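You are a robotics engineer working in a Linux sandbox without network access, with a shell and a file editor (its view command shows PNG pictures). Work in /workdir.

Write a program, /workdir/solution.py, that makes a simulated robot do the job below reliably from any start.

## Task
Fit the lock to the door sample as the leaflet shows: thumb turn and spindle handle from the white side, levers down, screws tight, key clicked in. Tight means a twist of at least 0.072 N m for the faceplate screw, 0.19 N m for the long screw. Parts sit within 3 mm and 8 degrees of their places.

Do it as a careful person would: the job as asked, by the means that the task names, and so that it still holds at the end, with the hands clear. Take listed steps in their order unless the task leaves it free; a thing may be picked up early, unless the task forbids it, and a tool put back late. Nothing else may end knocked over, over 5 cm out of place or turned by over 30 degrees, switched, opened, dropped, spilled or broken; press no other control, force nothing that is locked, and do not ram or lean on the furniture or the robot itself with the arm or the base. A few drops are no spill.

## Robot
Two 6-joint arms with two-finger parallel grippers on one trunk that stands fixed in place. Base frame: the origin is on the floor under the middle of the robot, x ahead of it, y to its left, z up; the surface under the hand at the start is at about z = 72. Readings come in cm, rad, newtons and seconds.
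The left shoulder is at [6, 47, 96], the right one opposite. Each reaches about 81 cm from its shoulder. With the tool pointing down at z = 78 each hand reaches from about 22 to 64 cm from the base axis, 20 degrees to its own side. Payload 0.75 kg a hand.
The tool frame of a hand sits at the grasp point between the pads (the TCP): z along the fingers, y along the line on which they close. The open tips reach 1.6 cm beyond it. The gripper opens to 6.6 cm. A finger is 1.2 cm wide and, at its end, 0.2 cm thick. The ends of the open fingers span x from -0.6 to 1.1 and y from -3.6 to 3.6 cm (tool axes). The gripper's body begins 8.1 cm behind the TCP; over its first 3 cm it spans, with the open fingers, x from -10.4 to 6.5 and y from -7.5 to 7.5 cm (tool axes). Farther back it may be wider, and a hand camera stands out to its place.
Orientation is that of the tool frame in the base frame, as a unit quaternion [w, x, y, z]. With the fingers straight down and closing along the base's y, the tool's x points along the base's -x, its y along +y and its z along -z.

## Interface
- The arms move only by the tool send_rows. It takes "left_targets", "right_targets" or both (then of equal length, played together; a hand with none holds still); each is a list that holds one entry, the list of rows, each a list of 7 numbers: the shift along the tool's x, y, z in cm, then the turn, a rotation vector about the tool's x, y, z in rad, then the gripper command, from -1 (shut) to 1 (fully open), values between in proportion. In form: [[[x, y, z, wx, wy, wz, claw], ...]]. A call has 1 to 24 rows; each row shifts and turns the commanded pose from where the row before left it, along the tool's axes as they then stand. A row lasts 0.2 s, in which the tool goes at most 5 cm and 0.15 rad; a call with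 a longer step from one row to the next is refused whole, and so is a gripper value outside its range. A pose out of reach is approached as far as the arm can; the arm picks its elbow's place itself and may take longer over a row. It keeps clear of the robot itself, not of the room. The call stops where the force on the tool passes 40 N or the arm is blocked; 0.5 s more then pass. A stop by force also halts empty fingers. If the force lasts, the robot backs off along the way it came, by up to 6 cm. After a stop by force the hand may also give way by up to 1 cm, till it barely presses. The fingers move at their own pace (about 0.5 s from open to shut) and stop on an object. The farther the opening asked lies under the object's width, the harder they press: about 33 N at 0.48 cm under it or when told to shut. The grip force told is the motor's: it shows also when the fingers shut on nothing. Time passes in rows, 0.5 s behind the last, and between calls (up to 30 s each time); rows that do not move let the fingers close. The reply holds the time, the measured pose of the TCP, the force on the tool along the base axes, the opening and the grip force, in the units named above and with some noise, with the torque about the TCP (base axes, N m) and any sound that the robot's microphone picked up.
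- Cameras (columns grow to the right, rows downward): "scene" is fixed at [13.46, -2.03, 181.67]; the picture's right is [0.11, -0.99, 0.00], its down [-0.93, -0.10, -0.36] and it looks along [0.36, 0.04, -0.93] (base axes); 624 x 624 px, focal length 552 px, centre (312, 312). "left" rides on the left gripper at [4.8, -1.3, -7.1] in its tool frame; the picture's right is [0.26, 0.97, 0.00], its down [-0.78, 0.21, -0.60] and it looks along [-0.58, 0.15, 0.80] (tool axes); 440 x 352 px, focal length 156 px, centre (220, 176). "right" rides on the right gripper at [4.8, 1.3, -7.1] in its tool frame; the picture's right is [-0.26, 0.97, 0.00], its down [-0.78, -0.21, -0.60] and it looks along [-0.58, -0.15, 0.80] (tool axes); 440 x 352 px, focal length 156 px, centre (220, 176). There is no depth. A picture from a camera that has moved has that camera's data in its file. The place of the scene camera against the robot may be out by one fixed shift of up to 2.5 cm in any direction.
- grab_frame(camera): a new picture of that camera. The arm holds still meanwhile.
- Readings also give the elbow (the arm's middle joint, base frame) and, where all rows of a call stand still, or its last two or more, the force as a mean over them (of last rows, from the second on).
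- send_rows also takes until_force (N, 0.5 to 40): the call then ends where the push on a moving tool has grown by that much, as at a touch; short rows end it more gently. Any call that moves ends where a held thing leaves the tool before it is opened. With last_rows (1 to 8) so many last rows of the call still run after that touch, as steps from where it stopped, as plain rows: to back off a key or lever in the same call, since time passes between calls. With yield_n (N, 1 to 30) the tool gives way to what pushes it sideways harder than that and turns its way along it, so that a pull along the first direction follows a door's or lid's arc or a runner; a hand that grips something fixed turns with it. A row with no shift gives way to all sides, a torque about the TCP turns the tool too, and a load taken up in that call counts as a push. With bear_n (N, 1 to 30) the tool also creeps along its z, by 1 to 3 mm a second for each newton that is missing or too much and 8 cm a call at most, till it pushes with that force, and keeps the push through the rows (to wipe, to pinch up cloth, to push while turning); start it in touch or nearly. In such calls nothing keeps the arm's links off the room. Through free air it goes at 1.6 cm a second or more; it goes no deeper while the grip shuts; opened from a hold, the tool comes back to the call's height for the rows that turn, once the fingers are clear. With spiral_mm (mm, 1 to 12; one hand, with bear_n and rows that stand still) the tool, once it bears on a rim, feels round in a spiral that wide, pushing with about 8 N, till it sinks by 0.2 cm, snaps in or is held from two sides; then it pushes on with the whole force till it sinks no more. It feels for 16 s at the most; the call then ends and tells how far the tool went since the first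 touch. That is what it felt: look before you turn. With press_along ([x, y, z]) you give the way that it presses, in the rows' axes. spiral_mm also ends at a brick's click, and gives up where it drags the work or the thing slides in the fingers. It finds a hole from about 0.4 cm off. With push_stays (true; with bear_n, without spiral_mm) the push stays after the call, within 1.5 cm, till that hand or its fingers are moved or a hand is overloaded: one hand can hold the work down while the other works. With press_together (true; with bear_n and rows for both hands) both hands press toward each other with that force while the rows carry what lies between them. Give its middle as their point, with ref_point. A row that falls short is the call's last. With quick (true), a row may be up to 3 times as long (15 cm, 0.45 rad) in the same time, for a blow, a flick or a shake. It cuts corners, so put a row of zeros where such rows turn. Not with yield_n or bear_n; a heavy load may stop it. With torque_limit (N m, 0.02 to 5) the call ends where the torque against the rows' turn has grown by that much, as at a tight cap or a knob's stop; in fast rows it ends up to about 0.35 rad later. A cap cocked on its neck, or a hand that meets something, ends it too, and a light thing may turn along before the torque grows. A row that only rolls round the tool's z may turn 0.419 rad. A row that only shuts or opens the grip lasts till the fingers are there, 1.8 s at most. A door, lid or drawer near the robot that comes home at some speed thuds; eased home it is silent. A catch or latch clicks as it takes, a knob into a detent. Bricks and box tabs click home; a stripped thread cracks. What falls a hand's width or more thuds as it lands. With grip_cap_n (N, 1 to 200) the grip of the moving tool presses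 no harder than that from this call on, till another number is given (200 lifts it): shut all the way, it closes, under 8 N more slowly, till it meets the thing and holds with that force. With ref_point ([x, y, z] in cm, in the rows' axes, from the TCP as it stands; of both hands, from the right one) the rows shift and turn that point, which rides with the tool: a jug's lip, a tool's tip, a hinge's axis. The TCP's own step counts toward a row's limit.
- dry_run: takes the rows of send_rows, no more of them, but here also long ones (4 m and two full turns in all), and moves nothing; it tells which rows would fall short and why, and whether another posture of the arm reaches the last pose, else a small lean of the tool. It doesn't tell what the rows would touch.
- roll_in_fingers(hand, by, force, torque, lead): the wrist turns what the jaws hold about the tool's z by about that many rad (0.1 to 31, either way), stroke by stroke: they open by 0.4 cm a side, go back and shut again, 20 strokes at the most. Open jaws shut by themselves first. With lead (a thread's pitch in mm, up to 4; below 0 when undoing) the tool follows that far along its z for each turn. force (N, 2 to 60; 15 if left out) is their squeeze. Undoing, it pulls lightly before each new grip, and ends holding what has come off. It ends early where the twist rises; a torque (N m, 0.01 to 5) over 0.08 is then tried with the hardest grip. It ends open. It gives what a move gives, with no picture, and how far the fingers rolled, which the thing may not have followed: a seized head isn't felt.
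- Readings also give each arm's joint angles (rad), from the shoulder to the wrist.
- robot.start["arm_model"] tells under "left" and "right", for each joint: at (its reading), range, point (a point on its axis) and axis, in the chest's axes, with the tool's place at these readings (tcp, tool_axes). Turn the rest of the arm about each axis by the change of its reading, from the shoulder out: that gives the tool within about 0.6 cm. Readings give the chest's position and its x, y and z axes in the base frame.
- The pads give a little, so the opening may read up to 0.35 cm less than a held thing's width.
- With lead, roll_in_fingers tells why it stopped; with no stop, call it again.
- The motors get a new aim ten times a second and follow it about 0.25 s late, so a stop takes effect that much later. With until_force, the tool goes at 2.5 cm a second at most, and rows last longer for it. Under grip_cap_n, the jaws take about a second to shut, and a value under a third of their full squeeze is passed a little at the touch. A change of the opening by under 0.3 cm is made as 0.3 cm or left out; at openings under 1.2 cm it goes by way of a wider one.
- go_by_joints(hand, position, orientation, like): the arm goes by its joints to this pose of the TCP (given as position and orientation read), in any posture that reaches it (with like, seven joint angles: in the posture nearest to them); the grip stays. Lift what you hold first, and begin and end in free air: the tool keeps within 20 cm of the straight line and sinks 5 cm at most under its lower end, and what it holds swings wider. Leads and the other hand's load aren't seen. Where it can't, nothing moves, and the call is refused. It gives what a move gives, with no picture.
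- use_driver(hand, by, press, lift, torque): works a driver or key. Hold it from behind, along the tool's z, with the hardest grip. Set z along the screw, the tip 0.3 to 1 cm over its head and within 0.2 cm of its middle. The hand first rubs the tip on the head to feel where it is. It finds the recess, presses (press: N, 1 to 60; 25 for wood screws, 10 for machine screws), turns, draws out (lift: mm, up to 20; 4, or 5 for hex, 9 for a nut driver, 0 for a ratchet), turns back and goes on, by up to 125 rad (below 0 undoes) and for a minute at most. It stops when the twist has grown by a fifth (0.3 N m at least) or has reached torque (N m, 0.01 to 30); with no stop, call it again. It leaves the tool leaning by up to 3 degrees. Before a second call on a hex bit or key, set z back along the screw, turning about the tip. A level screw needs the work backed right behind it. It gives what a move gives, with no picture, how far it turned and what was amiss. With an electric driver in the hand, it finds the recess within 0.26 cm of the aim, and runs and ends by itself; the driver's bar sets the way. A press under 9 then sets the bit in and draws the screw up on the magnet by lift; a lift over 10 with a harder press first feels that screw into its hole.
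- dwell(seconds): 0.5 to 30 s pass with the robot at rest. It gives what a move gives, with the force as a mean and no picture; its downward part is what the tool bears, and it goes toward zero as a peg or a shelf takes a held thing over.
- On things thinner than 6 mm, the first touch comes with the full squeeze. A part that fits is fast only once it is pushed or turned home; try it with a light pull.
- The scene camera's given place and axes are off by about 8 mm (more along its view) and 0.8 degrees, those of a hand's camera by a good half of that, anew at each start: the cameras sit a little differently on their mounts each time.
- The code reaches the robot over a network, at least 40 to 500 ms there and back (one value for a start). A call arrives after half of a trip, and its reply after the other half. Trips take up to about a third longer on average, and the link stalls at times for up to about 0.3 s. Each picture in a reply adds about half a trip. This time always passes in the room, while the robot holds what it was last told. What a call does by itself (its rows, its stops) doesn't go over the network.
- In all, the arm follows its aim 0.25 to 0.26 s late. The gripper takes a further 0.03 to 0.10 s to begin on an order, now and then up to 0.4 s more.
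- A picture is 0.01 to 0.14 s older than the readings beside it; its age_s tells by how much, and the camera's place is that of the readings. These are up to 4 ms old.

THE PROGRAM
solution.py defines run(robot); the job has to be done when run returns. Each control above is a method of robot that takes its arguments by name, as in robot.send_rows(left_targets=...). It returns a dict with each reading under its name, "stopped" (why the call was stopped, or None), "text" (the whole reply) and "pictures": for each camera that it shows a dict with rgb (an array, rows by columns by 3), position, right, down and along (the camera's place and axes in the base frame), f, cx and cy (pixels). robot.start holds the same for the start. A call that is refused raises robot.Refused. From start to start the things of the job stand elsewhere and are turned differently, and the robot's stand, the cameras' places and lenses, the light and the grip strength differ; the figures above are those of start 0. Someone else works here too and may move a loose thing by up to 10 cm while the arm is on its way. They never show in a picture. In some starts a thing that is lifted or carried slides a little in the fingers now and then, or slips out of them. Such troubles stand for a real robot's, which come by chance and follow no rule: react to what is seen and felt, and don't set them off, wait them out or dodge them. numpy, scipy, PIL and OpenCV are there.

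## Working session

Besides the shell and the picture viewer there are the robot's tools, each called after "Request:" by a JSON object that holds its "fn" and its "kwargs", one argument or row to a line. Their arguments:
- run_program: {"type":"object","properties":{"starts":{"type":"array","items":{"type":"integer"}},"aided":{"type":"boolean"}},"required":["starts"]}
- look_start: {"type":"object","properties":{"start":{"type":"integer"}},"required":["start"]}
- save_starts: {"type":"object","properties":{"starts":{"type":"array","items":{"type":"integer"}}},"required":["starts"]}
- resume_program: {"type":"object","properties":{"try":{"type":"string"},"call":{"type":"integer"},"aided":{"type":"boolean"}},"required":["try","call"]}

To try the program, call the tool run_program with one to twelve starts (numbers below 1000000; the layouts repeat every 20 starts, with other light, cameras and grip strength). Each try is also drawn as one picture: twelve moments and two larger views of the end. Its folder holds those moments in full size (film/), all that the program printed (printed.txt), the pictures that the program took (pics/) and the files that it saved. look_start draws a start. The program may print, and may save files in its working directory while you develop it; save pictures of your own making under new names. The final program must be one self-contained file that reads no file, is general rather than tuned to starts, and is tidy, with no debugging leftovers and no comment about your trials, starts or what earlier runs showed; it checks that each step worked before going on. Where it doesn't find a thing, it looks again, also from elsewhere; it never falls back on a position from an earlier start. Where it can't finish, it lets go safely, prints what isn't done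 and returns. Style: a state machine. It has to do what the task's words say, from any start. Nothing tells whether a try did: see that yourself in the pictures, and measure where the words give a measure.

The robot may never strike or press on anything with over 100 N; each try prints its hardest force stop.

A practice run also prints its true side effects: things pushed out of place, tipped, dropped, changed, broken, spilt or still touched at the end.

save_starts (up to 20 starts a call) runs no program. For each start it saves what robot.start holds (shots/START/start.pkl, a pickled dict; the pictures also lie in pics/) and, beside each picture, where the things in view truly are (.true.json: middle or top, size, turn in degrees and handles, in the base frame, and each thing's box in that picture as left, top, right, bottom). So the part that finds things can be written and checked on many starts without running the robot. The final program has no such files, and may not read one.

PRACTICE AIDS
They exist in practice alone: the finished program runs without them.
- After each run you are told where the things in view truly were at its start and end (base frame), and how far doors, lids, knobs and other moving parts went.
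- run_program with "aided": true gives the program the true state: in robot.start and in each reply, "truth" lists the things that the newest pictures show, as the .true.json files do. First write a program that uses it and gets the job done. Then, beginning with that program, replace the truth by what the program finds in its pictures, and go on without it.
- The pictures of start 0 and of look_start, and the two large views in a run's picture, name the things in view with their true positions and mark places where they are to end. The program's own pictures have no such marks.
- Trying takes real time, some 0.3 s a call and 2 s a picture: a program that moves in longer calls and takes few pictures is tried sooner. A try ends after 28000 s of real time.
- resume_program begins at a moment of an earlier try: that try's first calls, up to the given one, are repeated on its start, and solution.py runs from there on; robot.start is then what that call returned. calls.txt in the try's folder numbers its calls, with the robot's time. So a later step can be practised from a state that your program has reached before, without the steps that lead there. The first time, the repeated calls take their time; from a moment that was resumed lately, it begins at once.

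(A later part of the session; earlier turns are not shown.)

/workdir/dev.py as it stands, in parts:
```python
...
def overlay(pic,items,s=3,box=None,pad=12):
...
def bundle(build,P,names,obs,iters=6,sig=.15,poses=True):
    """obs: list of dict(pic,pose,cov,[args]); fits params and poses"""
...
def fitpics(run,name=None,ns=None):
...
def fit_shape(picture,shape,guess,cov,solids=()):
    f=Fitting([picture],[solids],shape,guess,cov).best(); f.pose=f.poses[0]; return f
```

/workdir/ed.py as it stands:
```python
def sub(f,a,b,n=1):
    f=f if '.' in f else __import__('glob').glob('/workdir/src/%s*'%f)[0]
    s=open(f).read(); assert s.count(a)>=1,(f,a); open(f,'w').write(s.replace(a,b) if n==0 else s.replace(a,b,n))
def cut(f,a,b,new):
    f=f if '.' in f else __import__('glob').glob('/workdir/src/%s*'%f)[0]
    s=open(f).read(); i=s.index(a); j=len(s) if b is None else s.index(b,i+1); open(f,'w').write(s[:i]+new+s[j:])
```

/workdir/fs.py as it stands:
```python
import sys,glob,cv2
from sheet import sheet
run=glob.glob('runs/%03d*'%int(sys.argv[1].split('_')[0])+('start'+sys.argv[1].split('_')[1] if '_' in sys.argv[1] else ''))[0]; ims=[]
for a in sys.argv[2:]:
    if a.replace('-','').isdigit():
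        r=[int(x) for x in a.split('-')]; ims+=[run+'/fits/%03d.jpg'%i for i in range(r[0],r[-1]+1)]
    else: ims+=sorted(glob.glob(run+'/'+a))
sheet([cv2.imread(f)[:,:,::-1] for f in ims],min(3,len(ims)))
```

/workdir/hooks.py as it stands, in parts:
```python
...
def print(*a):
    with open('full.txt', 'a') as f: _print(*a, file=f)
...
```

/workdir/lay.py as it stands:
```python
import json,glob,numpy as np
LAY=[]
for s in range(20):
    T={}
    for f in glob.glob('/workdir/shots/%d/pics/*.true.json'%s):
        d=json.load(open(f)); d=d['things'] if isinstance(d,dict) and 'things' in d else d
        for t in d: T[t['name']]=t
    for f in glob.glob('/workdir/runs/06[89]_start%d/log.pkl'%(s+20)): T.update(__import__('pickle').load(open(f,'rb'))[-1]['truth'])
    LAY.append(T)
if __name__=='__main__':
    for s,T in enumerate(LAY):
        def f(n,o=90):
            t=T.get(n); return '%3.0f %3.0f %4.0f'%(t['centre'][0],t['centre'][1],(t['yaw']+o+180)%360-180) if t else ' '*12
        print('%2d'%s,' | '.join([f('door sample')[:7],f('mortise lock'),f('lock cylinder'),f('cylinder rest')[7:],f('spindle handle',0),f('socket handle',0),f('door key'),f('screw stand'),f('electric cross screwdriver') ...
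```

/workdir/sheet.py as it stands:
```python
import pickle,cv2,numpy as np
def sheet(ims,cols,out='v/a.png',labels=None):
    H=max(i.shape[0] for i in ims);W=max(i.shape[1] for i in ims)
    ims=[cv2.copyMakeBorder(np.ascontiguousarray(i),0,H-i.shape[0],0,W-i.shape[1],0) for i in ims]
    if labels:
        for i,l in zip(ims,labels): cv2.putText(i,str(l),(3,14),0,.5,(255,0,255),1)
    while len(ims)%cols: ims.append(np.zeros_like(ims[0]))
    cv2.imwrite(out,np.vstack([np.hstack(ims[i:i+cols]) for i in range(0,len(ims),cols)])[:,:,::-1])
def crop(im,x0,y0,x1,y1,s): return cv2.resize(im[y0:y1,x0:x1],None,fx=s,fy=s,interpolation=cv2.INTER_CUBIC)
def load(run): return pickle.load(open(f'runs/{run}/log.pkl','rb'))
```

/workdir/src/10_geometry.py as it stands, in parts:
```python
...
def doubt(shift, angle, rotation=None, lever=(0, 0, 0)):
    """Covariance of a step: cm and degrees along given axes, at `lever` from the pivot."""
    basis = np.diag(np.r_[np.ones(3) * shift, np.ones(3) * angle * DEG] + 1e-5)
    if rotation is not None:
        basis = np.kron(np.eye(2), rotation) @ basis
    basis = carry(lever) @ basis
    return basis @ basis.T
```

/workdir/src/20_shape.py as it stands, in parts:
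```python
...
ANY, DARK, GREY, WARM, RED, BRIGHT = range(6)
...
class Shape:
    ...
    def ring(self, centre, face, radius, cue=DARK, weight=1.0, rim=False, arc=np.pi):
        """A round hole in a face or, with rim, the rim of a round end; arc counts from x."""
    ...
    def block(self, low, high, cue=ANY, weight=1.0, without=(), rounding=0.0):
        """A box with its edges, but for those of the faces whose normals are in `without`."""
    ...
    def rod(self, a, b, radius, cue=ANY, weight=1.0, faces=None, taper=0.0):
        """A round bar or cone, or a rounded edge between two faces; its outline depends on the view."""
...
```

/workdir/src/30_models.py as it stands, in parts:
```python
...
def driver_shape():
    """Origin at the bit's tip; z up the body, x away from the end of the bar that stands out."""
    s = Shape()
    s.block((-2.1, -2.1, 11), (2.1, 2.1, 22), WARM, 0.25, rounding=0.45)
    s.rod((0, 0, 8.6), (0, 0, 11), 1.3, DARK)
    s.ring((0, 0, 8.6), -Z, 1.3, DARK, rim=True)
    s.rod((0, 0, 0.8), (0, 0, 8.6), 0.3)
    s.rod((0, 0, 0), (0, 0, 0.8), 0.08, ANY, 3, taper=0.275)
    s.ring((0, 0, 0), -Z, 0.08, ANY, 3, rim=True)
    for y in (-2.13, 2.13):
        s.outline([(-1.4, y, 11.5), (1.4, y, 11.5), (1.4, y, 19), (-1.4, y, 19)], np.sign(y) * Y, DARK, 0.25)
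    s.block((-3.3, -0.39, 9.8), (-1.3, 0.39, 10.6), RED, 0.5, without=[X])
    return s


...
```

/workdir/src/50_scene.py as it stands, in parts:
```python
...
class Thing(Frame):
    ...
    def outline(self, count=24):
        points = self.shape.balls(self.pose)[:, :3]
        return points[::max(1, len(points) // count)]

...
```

```bash
cd /workdir && for s in 40 41 42 43 45 56; do echo "--- $s"; grep -v '^  File\|^    \|^Traceback\|^\[' runs/070_start$s/full.txt | cut -c1-210 | grep -v '^ slide'; done
```

```text
--- 40
== surveyed  call 26  t=58.3  cpu 5
== drawn  call 28  t=60.2  cpu 5
 took l lock w3.58 -72/30u q[0.3 0.7 1.8 1.7 0.8 0.7]
 enter [-0.03 -0.02  0.02] [-0.03 -0.03  0.6 ] -90/30u
== lock  call 70  t=142.7  cpu 16
 took r near screw w0.79 -57/30d q[ 0.7  0.8  1.8  2.  -1.2 -0.6]
  fit25 c89 rl lock 0.83/188 [0.09 -0.09 0.27 | -0.3 0.2 0.2] chi 5.5
  fit27 c89 rl near screw 0.83/99 [-0.04 -0.09 0.04 | -2.3 1.5 -2.7] chi 1.5 SHIFT(0.56)
 enter [ 0.03  0.05 -0.22] [0.02 0.05 0.55] -6/29d
 haul left 0.11
== screw0  call 104  t=220.3  cpu 31
 took r far screw w0.79 -57/30d q[ 0.6  0.7  1.8  1.9 -1.2 -0.6]
 enter [ 0.01  0.01 -0.22] [0.05 0.06 0.32] 31/29d
 haul left 0.15
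== screws  call 137  t=286.7  cpu 40
 took r driver w4.16 13/10d q[ 0.2  0.7  1.8 -0.1 -0.8  0.1]
  fit66 c153 rl lock 0.69/180 [-0.02 0.01 -0.01 | 0.1 -0.0 -0.0] chi 7.1
  fit70 c153 rl driver 0.50/283 [0.79 0.97 -0.49 | 4.3 -3.5 -3.0] chi 2.4 SHIFT(0.38)
  fit78 c156 rl driver 0.46/311 [-0.00 -0.01 0.01 | 0.0 -0.1 -0.0] chi 1.3 UNSEEN
 TROUBLE c156 the driver has slipped
== fail  call 156  t=331.6  cpu 61
<run_path>.Trouble: the driver has slipped

FAIL develop > <lambda> > drive > creep > glance > check_hold <run_path>.Trouble: the driver has slipped
cpu 61
--- 41
== surveyed  call 25  t=50.4  cpu 6
 took r door sample w3.89 1/80d q[ 0.9  0.7  1.1 -0.2  1.3  0.9]
 haul left -0.16
== drawn  call 56  t=107.0  cpu 10
 took l lock w3.58 -69/20d q[ 0.4  0.7  1.8 -1.  -0.9  0.5]
 enter [-0.01 -0.05 -0.14] [0.07 0.05 0.58] -89/20d
== lock  call 96  t=175.7  cpu 18
 took r near screw w0.78 -6/30d q[ 0.7  0.6  2.3  0.8 -0.9 -0.2]
  fit31 c114 rl lock 0.81/425 [0.16 -0.06 0.33 | 0.9 -0.1 0.2] chi 6.4
 enter [-0.02  0.04 -0.37] [ 0.03 -0.04  0.25] 125/28d
 haul left -0.07
== screw0  call 131  t=247.1  cpu 33
 took r far screw w0.78 98/30d q[-0.1  0.8  1.7  1.   1.3 -2.5]
  fit52 c149 rl lock 0.70/329 [-0.11 -0.18 -0.19 | -0.1 0.2 0.0] chi 9.6
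  fit58 c152 rl lock 0.68/302 [0.02 -0.07 -0.14 | -0.0 0.1 -0.1] chi 6.4
  fit60 c152 rl far screw 0.78/68 [0.02 0.05 0.42 | -1.6 0.8 -0.2] chi 1.7 SHIFT(0.62)
 enter [ 0.01  0.09 -0.19] [-0.01  0.07  0.52] 70/29d
 haul left 0.26
== screws  call 164  t=312.6  cpu 46
  fit67 c169 r driver 0.38/114 [-0.10 -0.06 -0.03 | -0.2 -0.0 -0.3] chi 1.1 UNSEEN
 TROUBLE c169 the driver is not where it was
== fail  call 169  t=333.8  cpu 57
<run_path>.Trouble: the driver is not where it was

FAIL develop > <lambda> > drive > fetch > pick > take > clasp <run_path>.Trouble: the driver is not where it was
cpu 57
--- 42
== surveyed  call 26  t=53.5  cpu 5
 took l door sample w3.86 -0/70d q[ 0.9  0.7  1.1 -0.2  1.1  1. ]
 haul left -0.27
== drawn  call 61  t=116.9  cpu 9
 took l lock w3.57 -108/35u q[0.2 0.8 1.5 1.1 1.2 0.9]
 enter [-0.1  -0.07 -0.16] [-0.   -0.01  0.6 ] -91/35u
== lock  call 97  t=187.3  cpu 19
 took r near screw w0.78 98/30d q[ 0.   0.7  1.9 -2.  -1.2  0.6]
 enter [ 0.06 -0.03 -0.16] [-0.01 -0.01  0.4 ] 90/30d
 haul left 0.08
== screw0  call 137  t=276.1  cpu 34
 took r far screw w0.78 98/30d q[-0.1  0.7  1.9 -2.  -1.2  0.5]
 enter [-0.05  0.21 -0.01] [0.03 0.15 0.04] 48/30d
 enter [ 0.13  0.18 -0.36] [0.02 0.13 0.23] 48/31d
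 haul left 0.34
== screws  call 180  t=357.9  cpu 50
  fit73 c186 r driver 0.49/54 [0.00 0.20 0.02 | -0.1 -0.1 0.7] chi 1.9 UNSEEN
 TROUBLE c186 the driver is not where it was
== fail  call 186  t=379.3  cpu 58
<run_path>.Trouble: the driver is not where it was

FAIL develop > <lambda> > drive > fetch > pick > take > clasp <run_path>.Trouble: the driver is not where it was
cpu 58
--- 43
== surveyed  call 25  t=54.2  cpu 6
 took l door sample w3.86 -0/40u q[ 1.1  0.8  1.2 -1.   1.  -1.6]
 haul left 0.08
== drawn  call 61  t=131.5  cpu 10
 took l lock w3.56 -96/25u q[0.2 0.8 1.7 1.3 1.2 0.7]
 enter [-0.04 -0.05 -0.11] [ 0.08 -0.06  0.9 ] -90/25u
== lock  call 95  t=199.3  cpu 21
 took r near screw w0.78 -17/31d q[ 0.8  0.6  2.3  1.3 -1.  -0.4]
  fit31 c114 rl lock 0.71/438 [0.00 -0.06 0.28 | 1.3 -0.0 -0.0] chi 6.6
 enter [-0.06  0.01 -0.39] [ 0.01 -0.14 -0.36] 106/28d
 enter [ 0.01  0.07 -0.24] [0.07 0.01 0.23] 106/29d
 haul left -0.02
== screw0  call 137  t=285.6  cpu 38
 took r far screw w0.81 87/30d q[-0.2  0.7  2.  -1.9 -1.2  0.5]
  fit58 c158 rl lock 0.59/196 [-0.13 -0.04 -0.13 | -0.3 0.4 -0.0] chi 7.1
 enter [-0.03 -0.03 -0.32] [-0.08  0.05  0.43] 30/30d
 haul left -0.09
== screws  call 173  t=351.0  cpu 51
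 took r driver w4.21 87/10u q[-0.3  1.   1.2  1.3  1.6  0.9]
 enter [ 0.06  0.04 -0.31] [-0.03 -0.02 -0.  ] 112/9u
  [207] heard: click
 press -0.04@2(-0,-0) -0.05@4(-0,-0) -0.13@7(-0,-0) -0.30@10(0,-0) -0.47@13(0,-0) -0.68@16(-0,-1) -0.69@16(-0,-2)
 press -0.72@16(-1,-1) -0.72@16(-1,-1)
 draw_bit 0.01@0(1,1)
 TROUBLE c213 the right arm finds no free way
== fail  call 213  t=438.3  cpu 86
<run_path>.Trouble: the right arm finds no free way

FAIL develop > <lambda> > drive > fetch > travel > route <run_path>.Trouble: the right arm finds no free way
cpu 86
--- 45
== surveyed  call 26  t=66.8  cpu 6
 took l door sample w3.89 2/70d q[ 0.9  0.8  1.  -0.4  1.2  1. ]
 haul left -0.11
== drawn  call 63  t=143.0  cpu 10
 took l lock w3.57 -107/50u q[0.2 0.8 1.2 0.7 1.3 1.1]
 enter [-0.04 -0.06 -0.02] [-0.2  -0.14  1.03] -89/50u
== lock  call 101  t=223.7  cpu 19
 took r near screw w0.80 -14/30d q[ 0.9  0.6  2.2  1.3 -1.  -0.3]
  fit33 c120 rl near screw 0.74/97 [0.01 0.09 0.02 | 15.9 2.6 -0.5] chi 1.9 SHIFT(0.64)
  fit39 c123 rl near screw 0.73/86 [0.01 -0.07 0.19 | -14.7 -0.8 -0.2] chi 2.0 SHIFT(0.56)
 enter [-0.01  0.04 -0.16] [-0.01 -0.03  0.27] 101/31d
 haul left 1.00
  fit43 c132 rl near screw 0.27/85 [-0.06 -0.06 -0.13 | -0.0 -0.3 0.0] chi 4.1 UNSEEN
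 TROUBLE c132 the near screw does not stand in its hole
== fail  call 132  t=292.6  cpu 32
<run_path>.Trouble: the near screw does not stand in its hole

FAIL develop > <lambda> > set_screw <run_path>.Trouble: the near screw does not stand in its hole
cpu 32
--- 56
== surveyed  call 25  t=51.2  cpu 6
 took l door sample w3.86 1/50u q[ 0.9  0.7  1.1 -0.7  0.9 -1.8]
 haul left 0.11
== drawn  call 65  t=122.8  cpu 9
 took l lock w3.59 -98/45u q[0.2 0.8 1.3 0.9 1.2 1.2]
 enter [-0.14 -0.08  0.4 ] [ 0.07 -0.05  0.55] -89/44u
== lock  call 104  t=190.9  cpu 20
 took r near screw w0.78 51/30d q[ 0.4  0.6  2.3 -0.7 -0.8  0.1]
 enter [ 0.09  0.07 -0.16] [0.18 0.05 0.25] 96/28d
 haul left 1.07
== screw0  call 142  t=268.5  cpu 33
 TROUBLE c144 the hands find no way to take the far screw
== fail  call 144  t=271.9  cpu 34
<run_path>.Trouble: the hands find no way to take the far screw

FAIL develop > <lambda> > set_screw > fetch > pick > first_grasp <run_path>.Trouble: the hands find no way to take the far screw
cpu 34
```

```bash
cd /workdir && python3 fs.py 70_40 59-71 78-79
```

```text
(no output)
```

View /workdir/v/a.png

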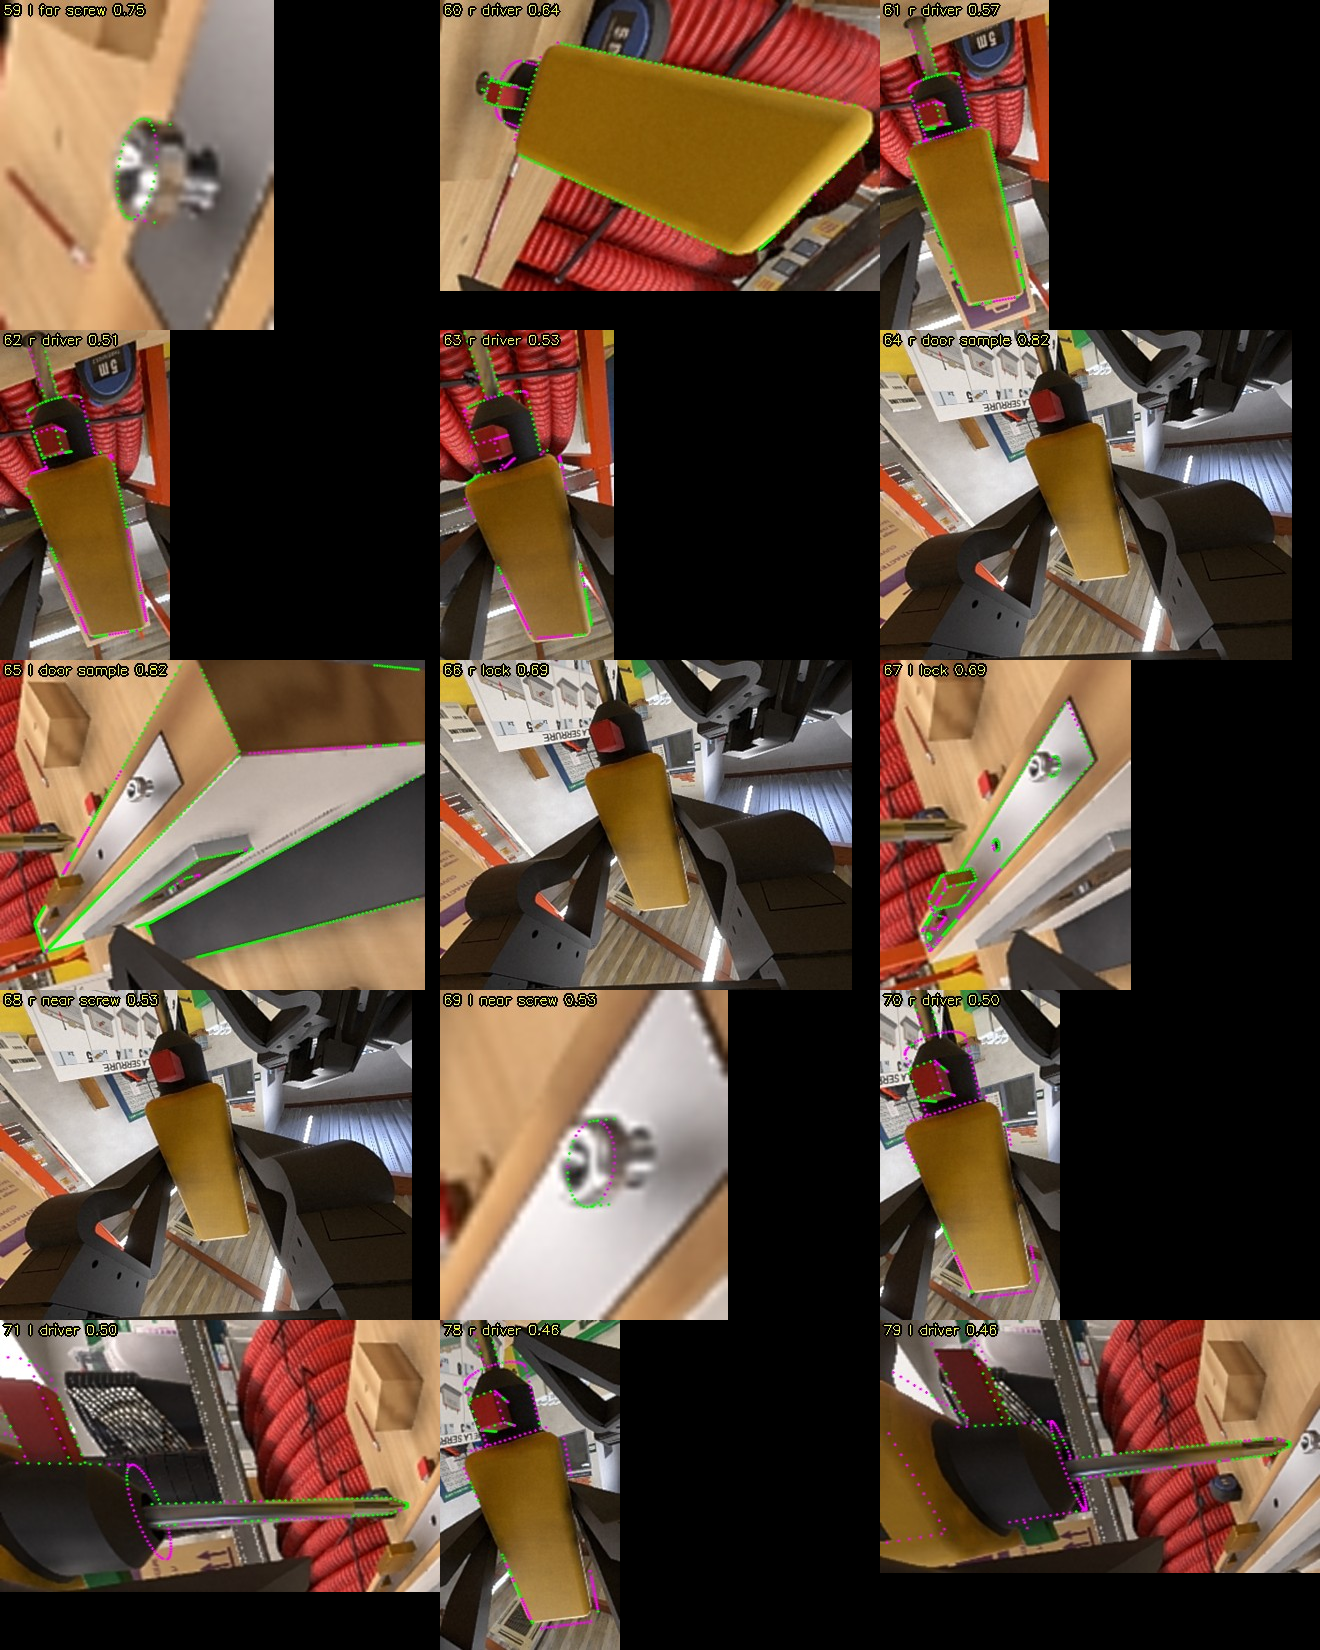

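```bash
cd /workdir && cat > t_d.py <<'EOF'
from dev import *
def build(P):
    s = Shape(); w=P['w']
    s.block((-w, -w, P['z0']), (w, w, P['z1']), WARM, 0.25, rounding=P['r'])
    s.rod((0, 0, P['c1']), (0, 0, 11), P['cr'], DARK)
    s.rod((0, 0, P['c0']), (0, 0, P['c1']), P['cb'], DARK, taper=(P['cr']-P['cb'])/(P['c1']-P['c0']))
    s.ring((0, 0, P['c0']), -Z, P['cb'], DARK, rim=True)
    s.rod((0, 0, 0.8), (0, 0, 8.6), P['sr'])
    s.rod((0, 0, 0), (0, 0, 0.8), 0.08, ANY, 3, taper=0.275)
    s.ring((0, 0, 0), -Z, 0.08, ANY, 3, rim=True)
    for y in (-w-.03, w+.03):
        s.outline([(-P['p'], y, P['p0']), (P['p'], y, P['p0']), (P['p'], y, P['p1']), (-P['p'], y, P['p1'])], np.sign(y) * Y, DARK, 0.25)
    s.block((P['bx'], -P['by'], P['b0']), (-1.3, P['by'], P['b1']), RED, 0.5, without=[X])
    return s
P=dict(w=2.05,z0=11,z1=22,r=.45,c0=8.6,c1=9.4,cr=1.3,cb=.6,sr=.3,p=1.4,p0=11.5,p1=19,bx=-3.3,by=.39,b0=9.8,b1=10.6)
if __name__=='__main__':
    obs=[]
    for s in (40,41,42,43):
        for o in fitpics('070_start%d'%s,'driver')[:9]:
            o['cov']=doubt(.5,3,lever=-10*o['pose'][:3,2]); f=fit_shape(o['pic'],build(P),o['pose'],o['cov'],o['solids']); o['pose']=o['guess']=f.pose; obs.append(o)
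    P=bundle(build,P,list(P),obs,8,.2)
    for o in obs: o['pose']=o['guess']=fit_shape(o['pic'],build(P),o['pose'],o['cov']*.3,o['solids']).pose
    P=bundle(build,P,list(P),obs,8,.2)
    pickle.dump(P,open('v/P.pkl','wb'))
    sheet([overlay(o['pic'],[(build(P),o['pose'])],400) for o in obs[::2]],4)
EOF
python3 t_d.py
```

```text
w=2.055(0.016) z0=11.111(0.056) z1=22.019(0.097) r=0.589(0.045) c0=8.625(0.056) c1=9.390(0.057) cr=1.343(0.010) cb=0.603(0.017) sr=0.307(0.003) p=1.277(0.012) p0=11.552(0.071) p1=18.901(0.087) bx=-3.112(0.042) by=0.394(0.009) b0=9.856(0.056) b1=10.681(0.059)
support [0.71 0.74 0.66 0.71 0.69 0.71 0.75 0.6  0.77 0.66 0.71 0.76 0.7  0.85 0.83 0.54 0.85 0.83 0.85 0.77]
w=2.028(0.015) z0=11.181(0.055) z1=22.007(0.095) r=0.581(0.039) c0=8.673(0.055) c1=9.443(0.056) cr=1.367(0.010) cb=0.612(0.016) sr=0.310(0.003) p=1.257(0.011) p0=11.618(0.067) p1=18.827(0.084) bx=-3.022(0.036) by=0.402(0.010) b0=9.872(0.056) b1=10.715(0.058)
support [0.73 0.76 0.69 0.74 0.77 0.74 0.8  0.64 0.78 0.73 0.72 0.76 0.7  0.86 0.84 0.88 0.87 0.84 0.87 0.77]
```

View /workdir/v/a.png

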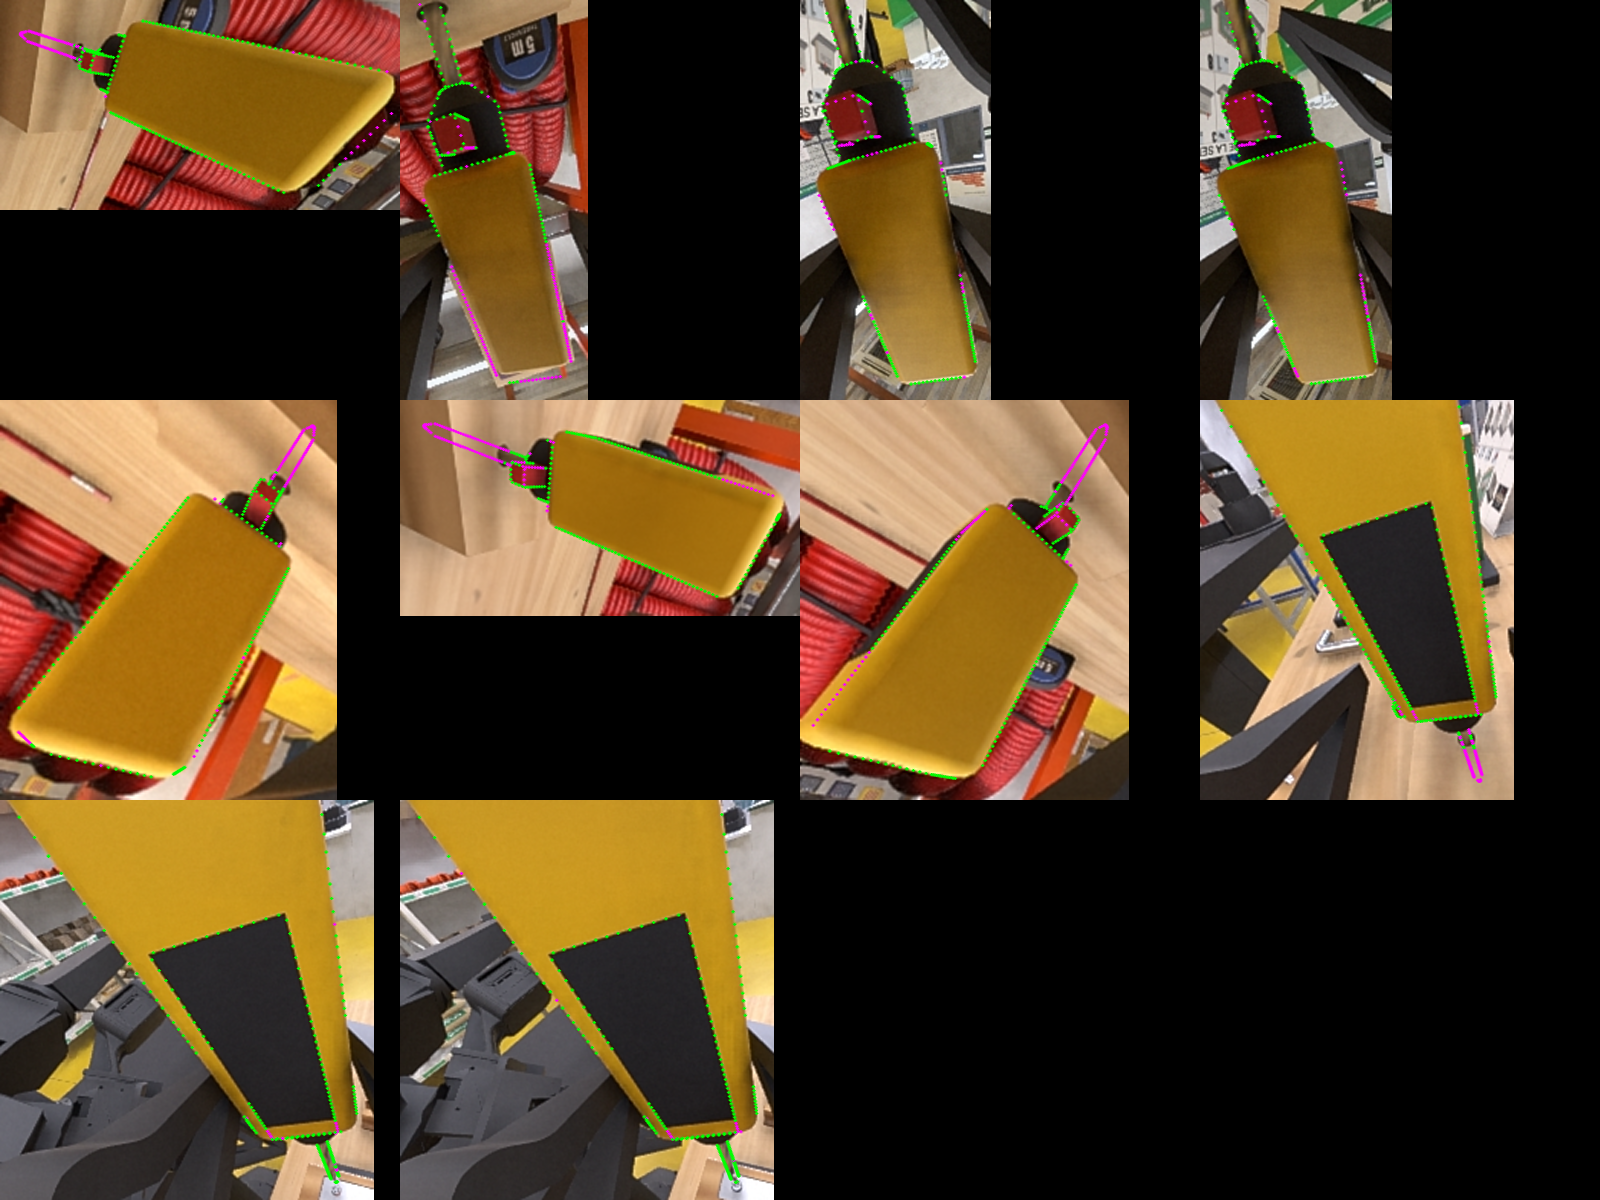

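```bash
cd /workdir && python3 - <<'EOF'
from ed import *
sub('t_d.py',"for y in (-w-.03, w+.03):","for y in (-P['py'], P['py']):")
sub('t_d.py',"s.block((-w, -w, P['z0']), (w, w, P['z1'])","s.block((-w, -P['wy'], P['z0']), (w, P['wy'], P['z1'])")
cut('t_d.py',"P=dict(w","\nif __name__","P=dict(w=2.1,wy=2.1,py=2.13,z0=11.05,z1=22,r=.6,c0=8.6,c1=9.4,cr=1.37,cb=.6,sr=.31,p=1.27,p0=11.5,p1=18.9,bx=-3.2,by=.4,b0=9.8,b1=10.6)")
sub('t_d.py',"list(P)","[k for k in P if k not in ('w','z1','c0')]",0)
sub('t_d.py',"[:9]","[:12]")
sub('t_d.py',"obs[::2]","obs[1::2]")
EOF
python3 t_d.py; python3 -c "
from lay import *
print([v for k,v in LAY[5].items() if 'way' in k or 'shaft' in k or 'screw' in k])"
```

```text
wy=2.085(0.010) py=2.064(0.040) z0=11.143(0.020) r=0.687(0.051) c1=9.381(0.019) cr=1.393(0.008) cb=0.629(0.016) sr=0.319(0.003) p=1.298(0.011) p0=11.562(0.068) p1=18.970(0.063) bx=-3.090(0.033) by=0.380(0.008) b0=9.762(0.019) b1=10.638(0.022)
support [0.78 0.78 0.69 0.81 0.77 0.73 0.83 0.7  0.78 0.71 0.7  0.77 0.65 0.87 0.85 0.87 0.87 0.82 0.88 0.74]
wy=2.079(0.010) py=2.039(0.039) z0=11.156(0.019) r=0.705(0.048) c1=9.380(0.019) cr=1.404(0.008) cb=0.636(0.015) sr=0.321(0.003) p=1.300(0.011) p0=11.566(0.067) p1=18.979(0.062) bx=-3.031(0.028) by=0.382(0.008) b0=9.775(0.019) b1=10.657(0.021)
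support [0.79 0.79 0.7  0.79 0.83 0.74 0.84 0.72 0.8  0.75 0.71 0.77 0.66 0.88 0.85 0.87 0.86 0.81 0.87 0.73]
[{'name': 'electric cross screwdriver', 'centre': [57.4, -27.1, 87.9], 'size': [4.2, 4.2, 13.4], 'yaw': -79.0, 'tilt': 0, 'foot_top_z': [81.2, 94.6]}, {'name': 'way bar (green end pushed in: it drives in; red: o', 'centre': [57.0, -27.2, 82.8], 'moves': 'slides', 'axis': [-0.98, -0.19, -0.01], 'now': 0.5, 'shut_open': [-0.5, 0.5]}, {'name': 'screw stand', 'centre': [43.7, -31.9, 74.2], 'size': [12.0, 4.0, 4.5], 'yaw': -104.0, 'tilt': 0, 'foot_top_z': [72.0, 76.5]}, {'name': 'faceplate screw', 'centre': [43.7, -31.9, 76.8], 'size': [0.9, 0.9, 2.4], 'yaw': -104.0, 'tilt': 0, 'foot_top_z': [75.6, 78.0]}, {'name': 'electric cross screwdriver shaft', 'centre': [57.5, -27.1, 77.5], 'moves': 'turns', 'axis': [-0.01, 0.0, 1.0], 'pivot': [57.6, -27.1, 72.6], 'now': -0.0, 'shut_open': [0.0, 360.0]}]
```

View /workdir/v/a.png

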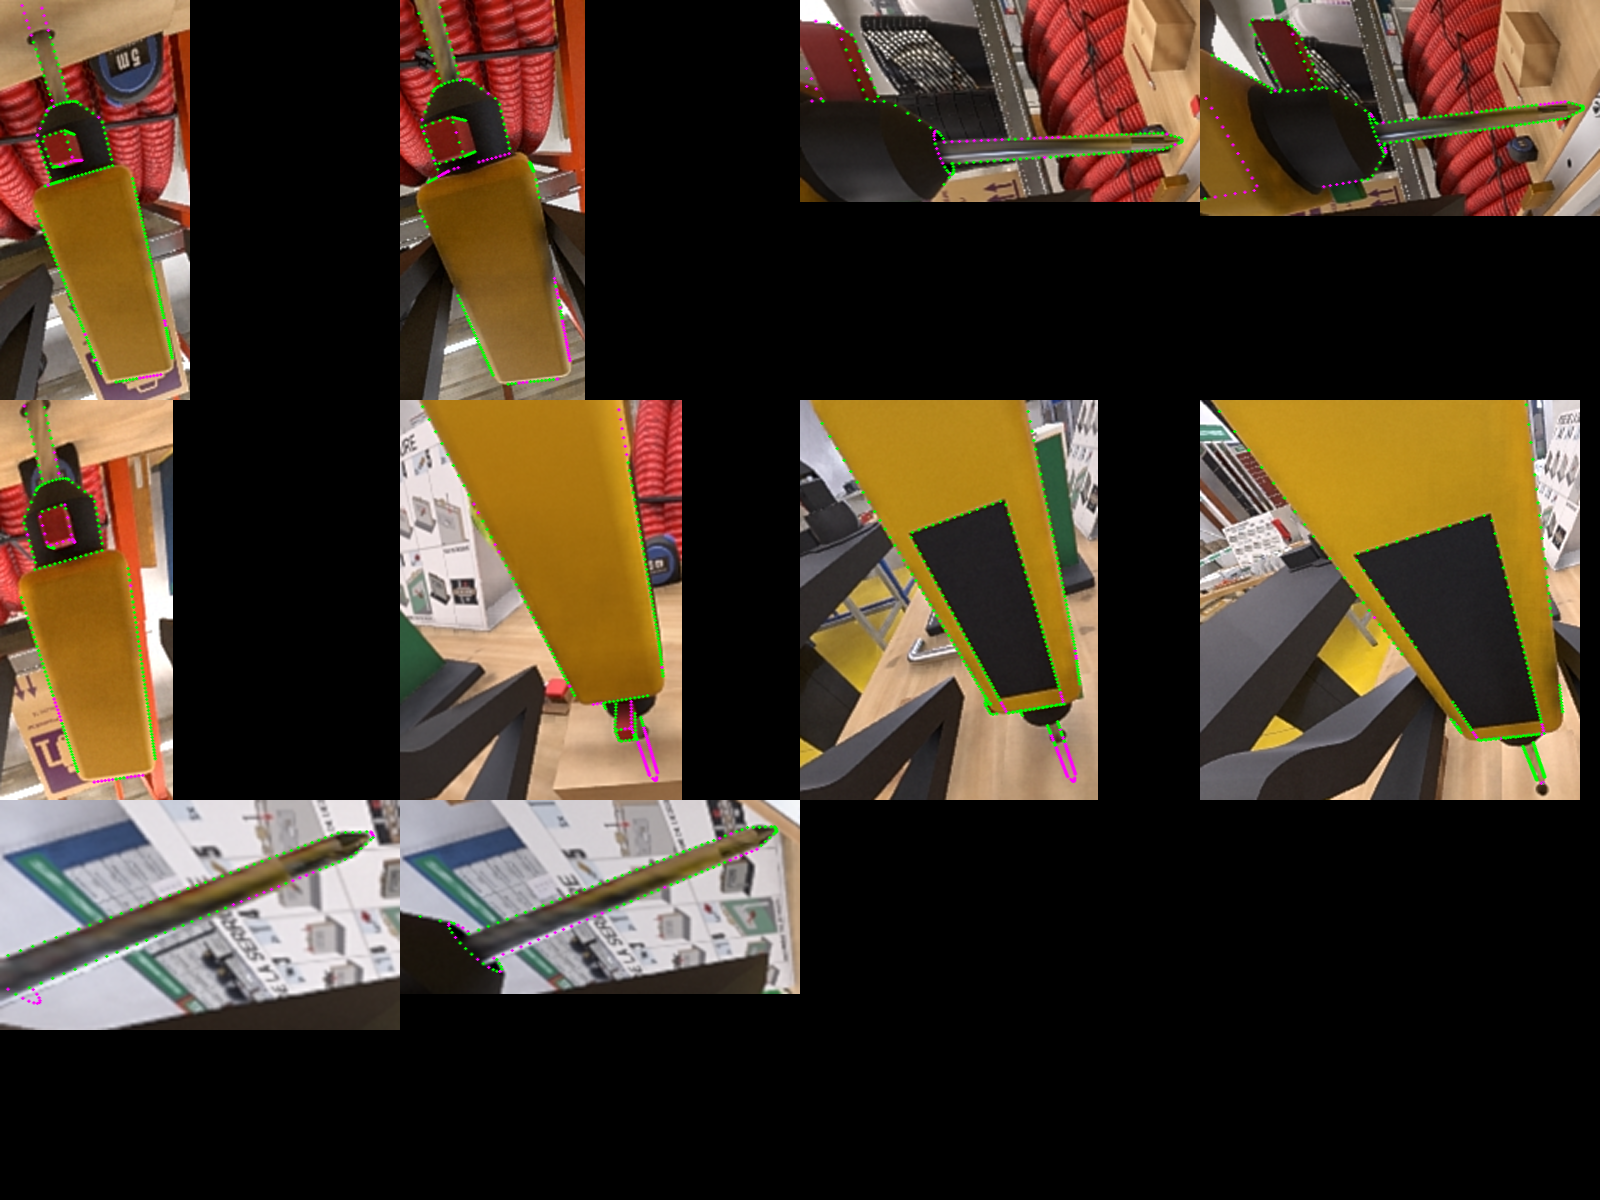

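```bash
cd /workdir && python3 - <<'EOF'
from ed import *
cut('30',"    s.block((-2.1, -2.1, 11)","    s.rod((0, 0, 0), (0, 0, 0.8)","""    s.block((-2.1, -2.1, 11.15), (2.1, 2.1, 22), WARM, 0.5, rounding=0.7)
    s.rod((0, 0, 9.4), (0, 0, 11.15), 1.4, DARK)
    s.rod((0, 0, 8.6), (0, 0, 9.4), 0.63, DARK, taper=0.96)
    s.ring((0, 0, 9.4), -Z, 1.4, DARK, 0.5, rim=True)
    s.ring((0, 0, 8.6), -Z, 0.63, DARK, rim=True)
    s.rod((0, 0, 0.8), (0, 0, 8.6), 0.32)
""")
sub('30',"(-2.13, 2.13)","(-2.11, 2.11)")
sub('30',"[(-1.4, y, 11.5), (1.4, y, 11.5), (1.4, y, 19), (-1.4, y, 19)], np.sign(y) * Y, DARK, 0.25","[(-1.3, y, 13), (1.3, y, 13), (1.3, y, 19), (-1.3, y, 19)], np.sign(y) * Y, DARK, 0.5")
sub('30',"s.block((-3.3, -0.39, 9.8), (-1.3, 0.39, 10.6), RED, 0.5","s.block((-3.0, -0.39, 9.78), (-1.35, 0.39, 10.64), RED, 0.5")
EOF
sed -i 's/p0=11.5/p0=12.9/' t_d.py; python3 t_d.py | grep -o 'p0=[^ ]*'; python3 fs.py 70_45 33-34 39-40 43-44; cp v/a.png v/b.png; python3 fs.py 70_56 33-34 39-40 43-44; python3 -c "
from sheet import *
sheet([cv2.imread(f)[:,:,::-1] for f in ('v/b.png','v/a.png')],1)"
```

```text
p0=12.607(0.066)
p0=12.571(0.046)
```

View /workdir/v/a.png

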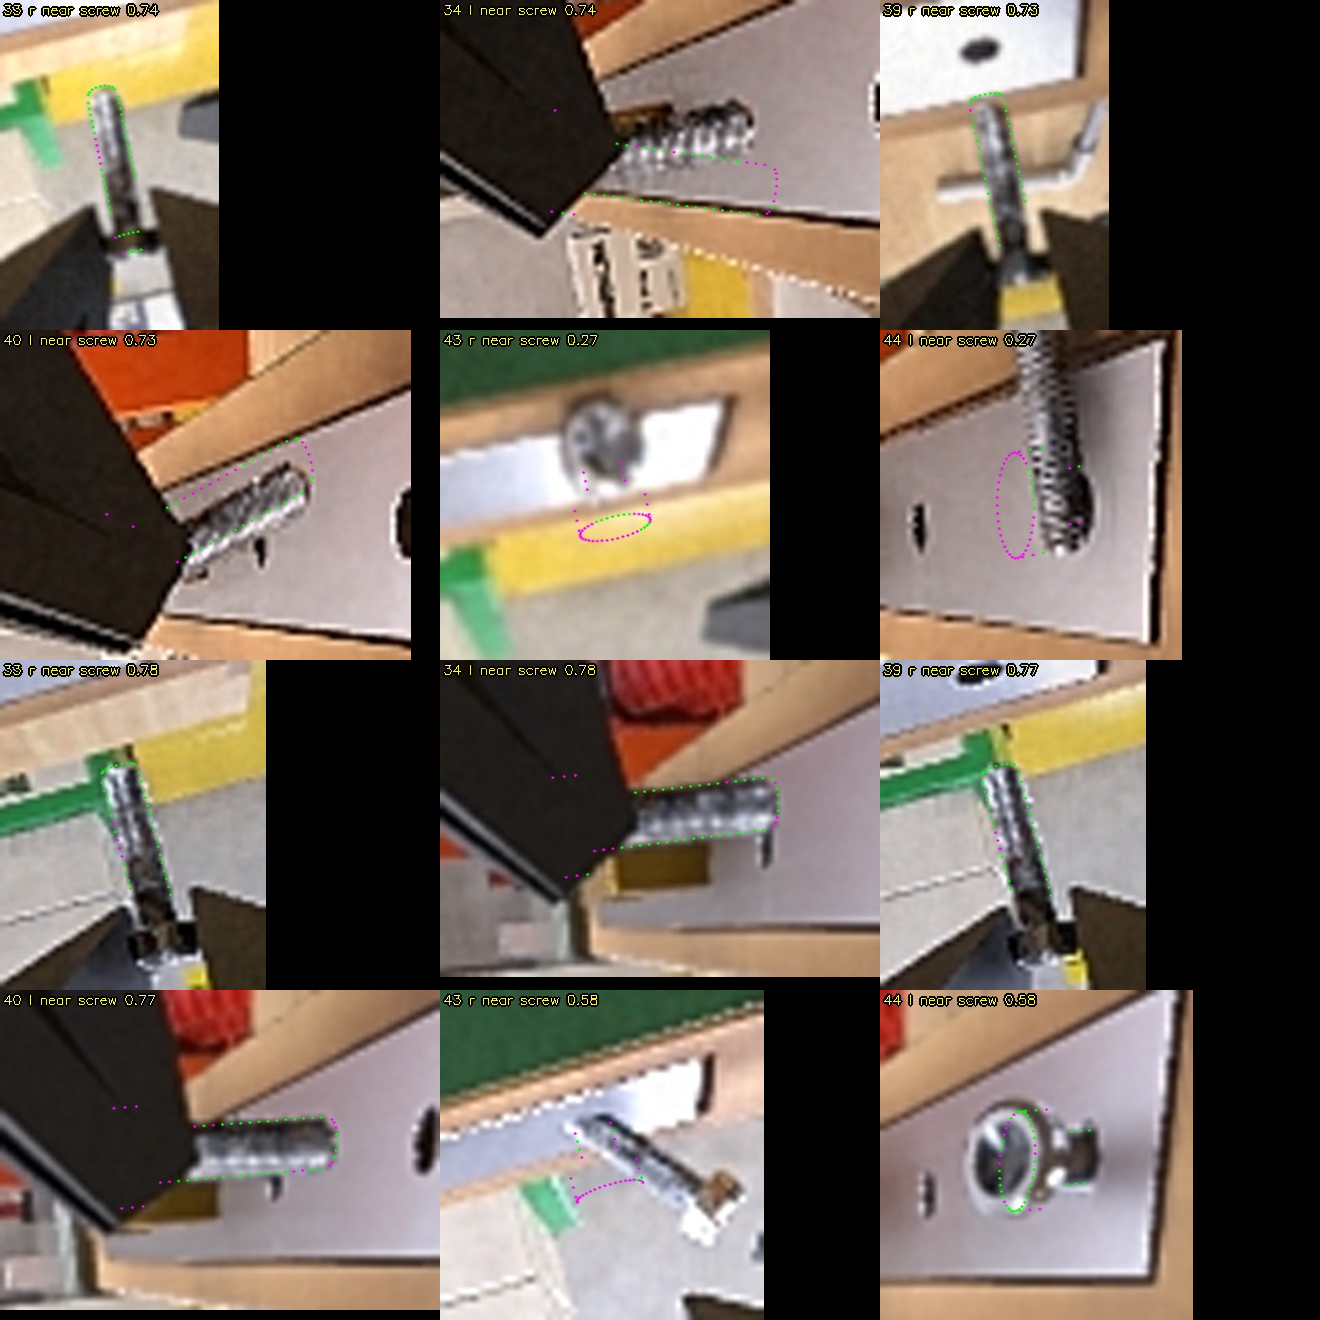

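```bash
cd /workdir && sed -i 's/(-1.3, y, 13), (1.3, y, 13)/(-1.3, y, 12.6), (1.3, y, 12.6)/' src/30_models.py; python3 fs.py 70_41 29-32 50-53 56-59
```

```text
(no output)
```

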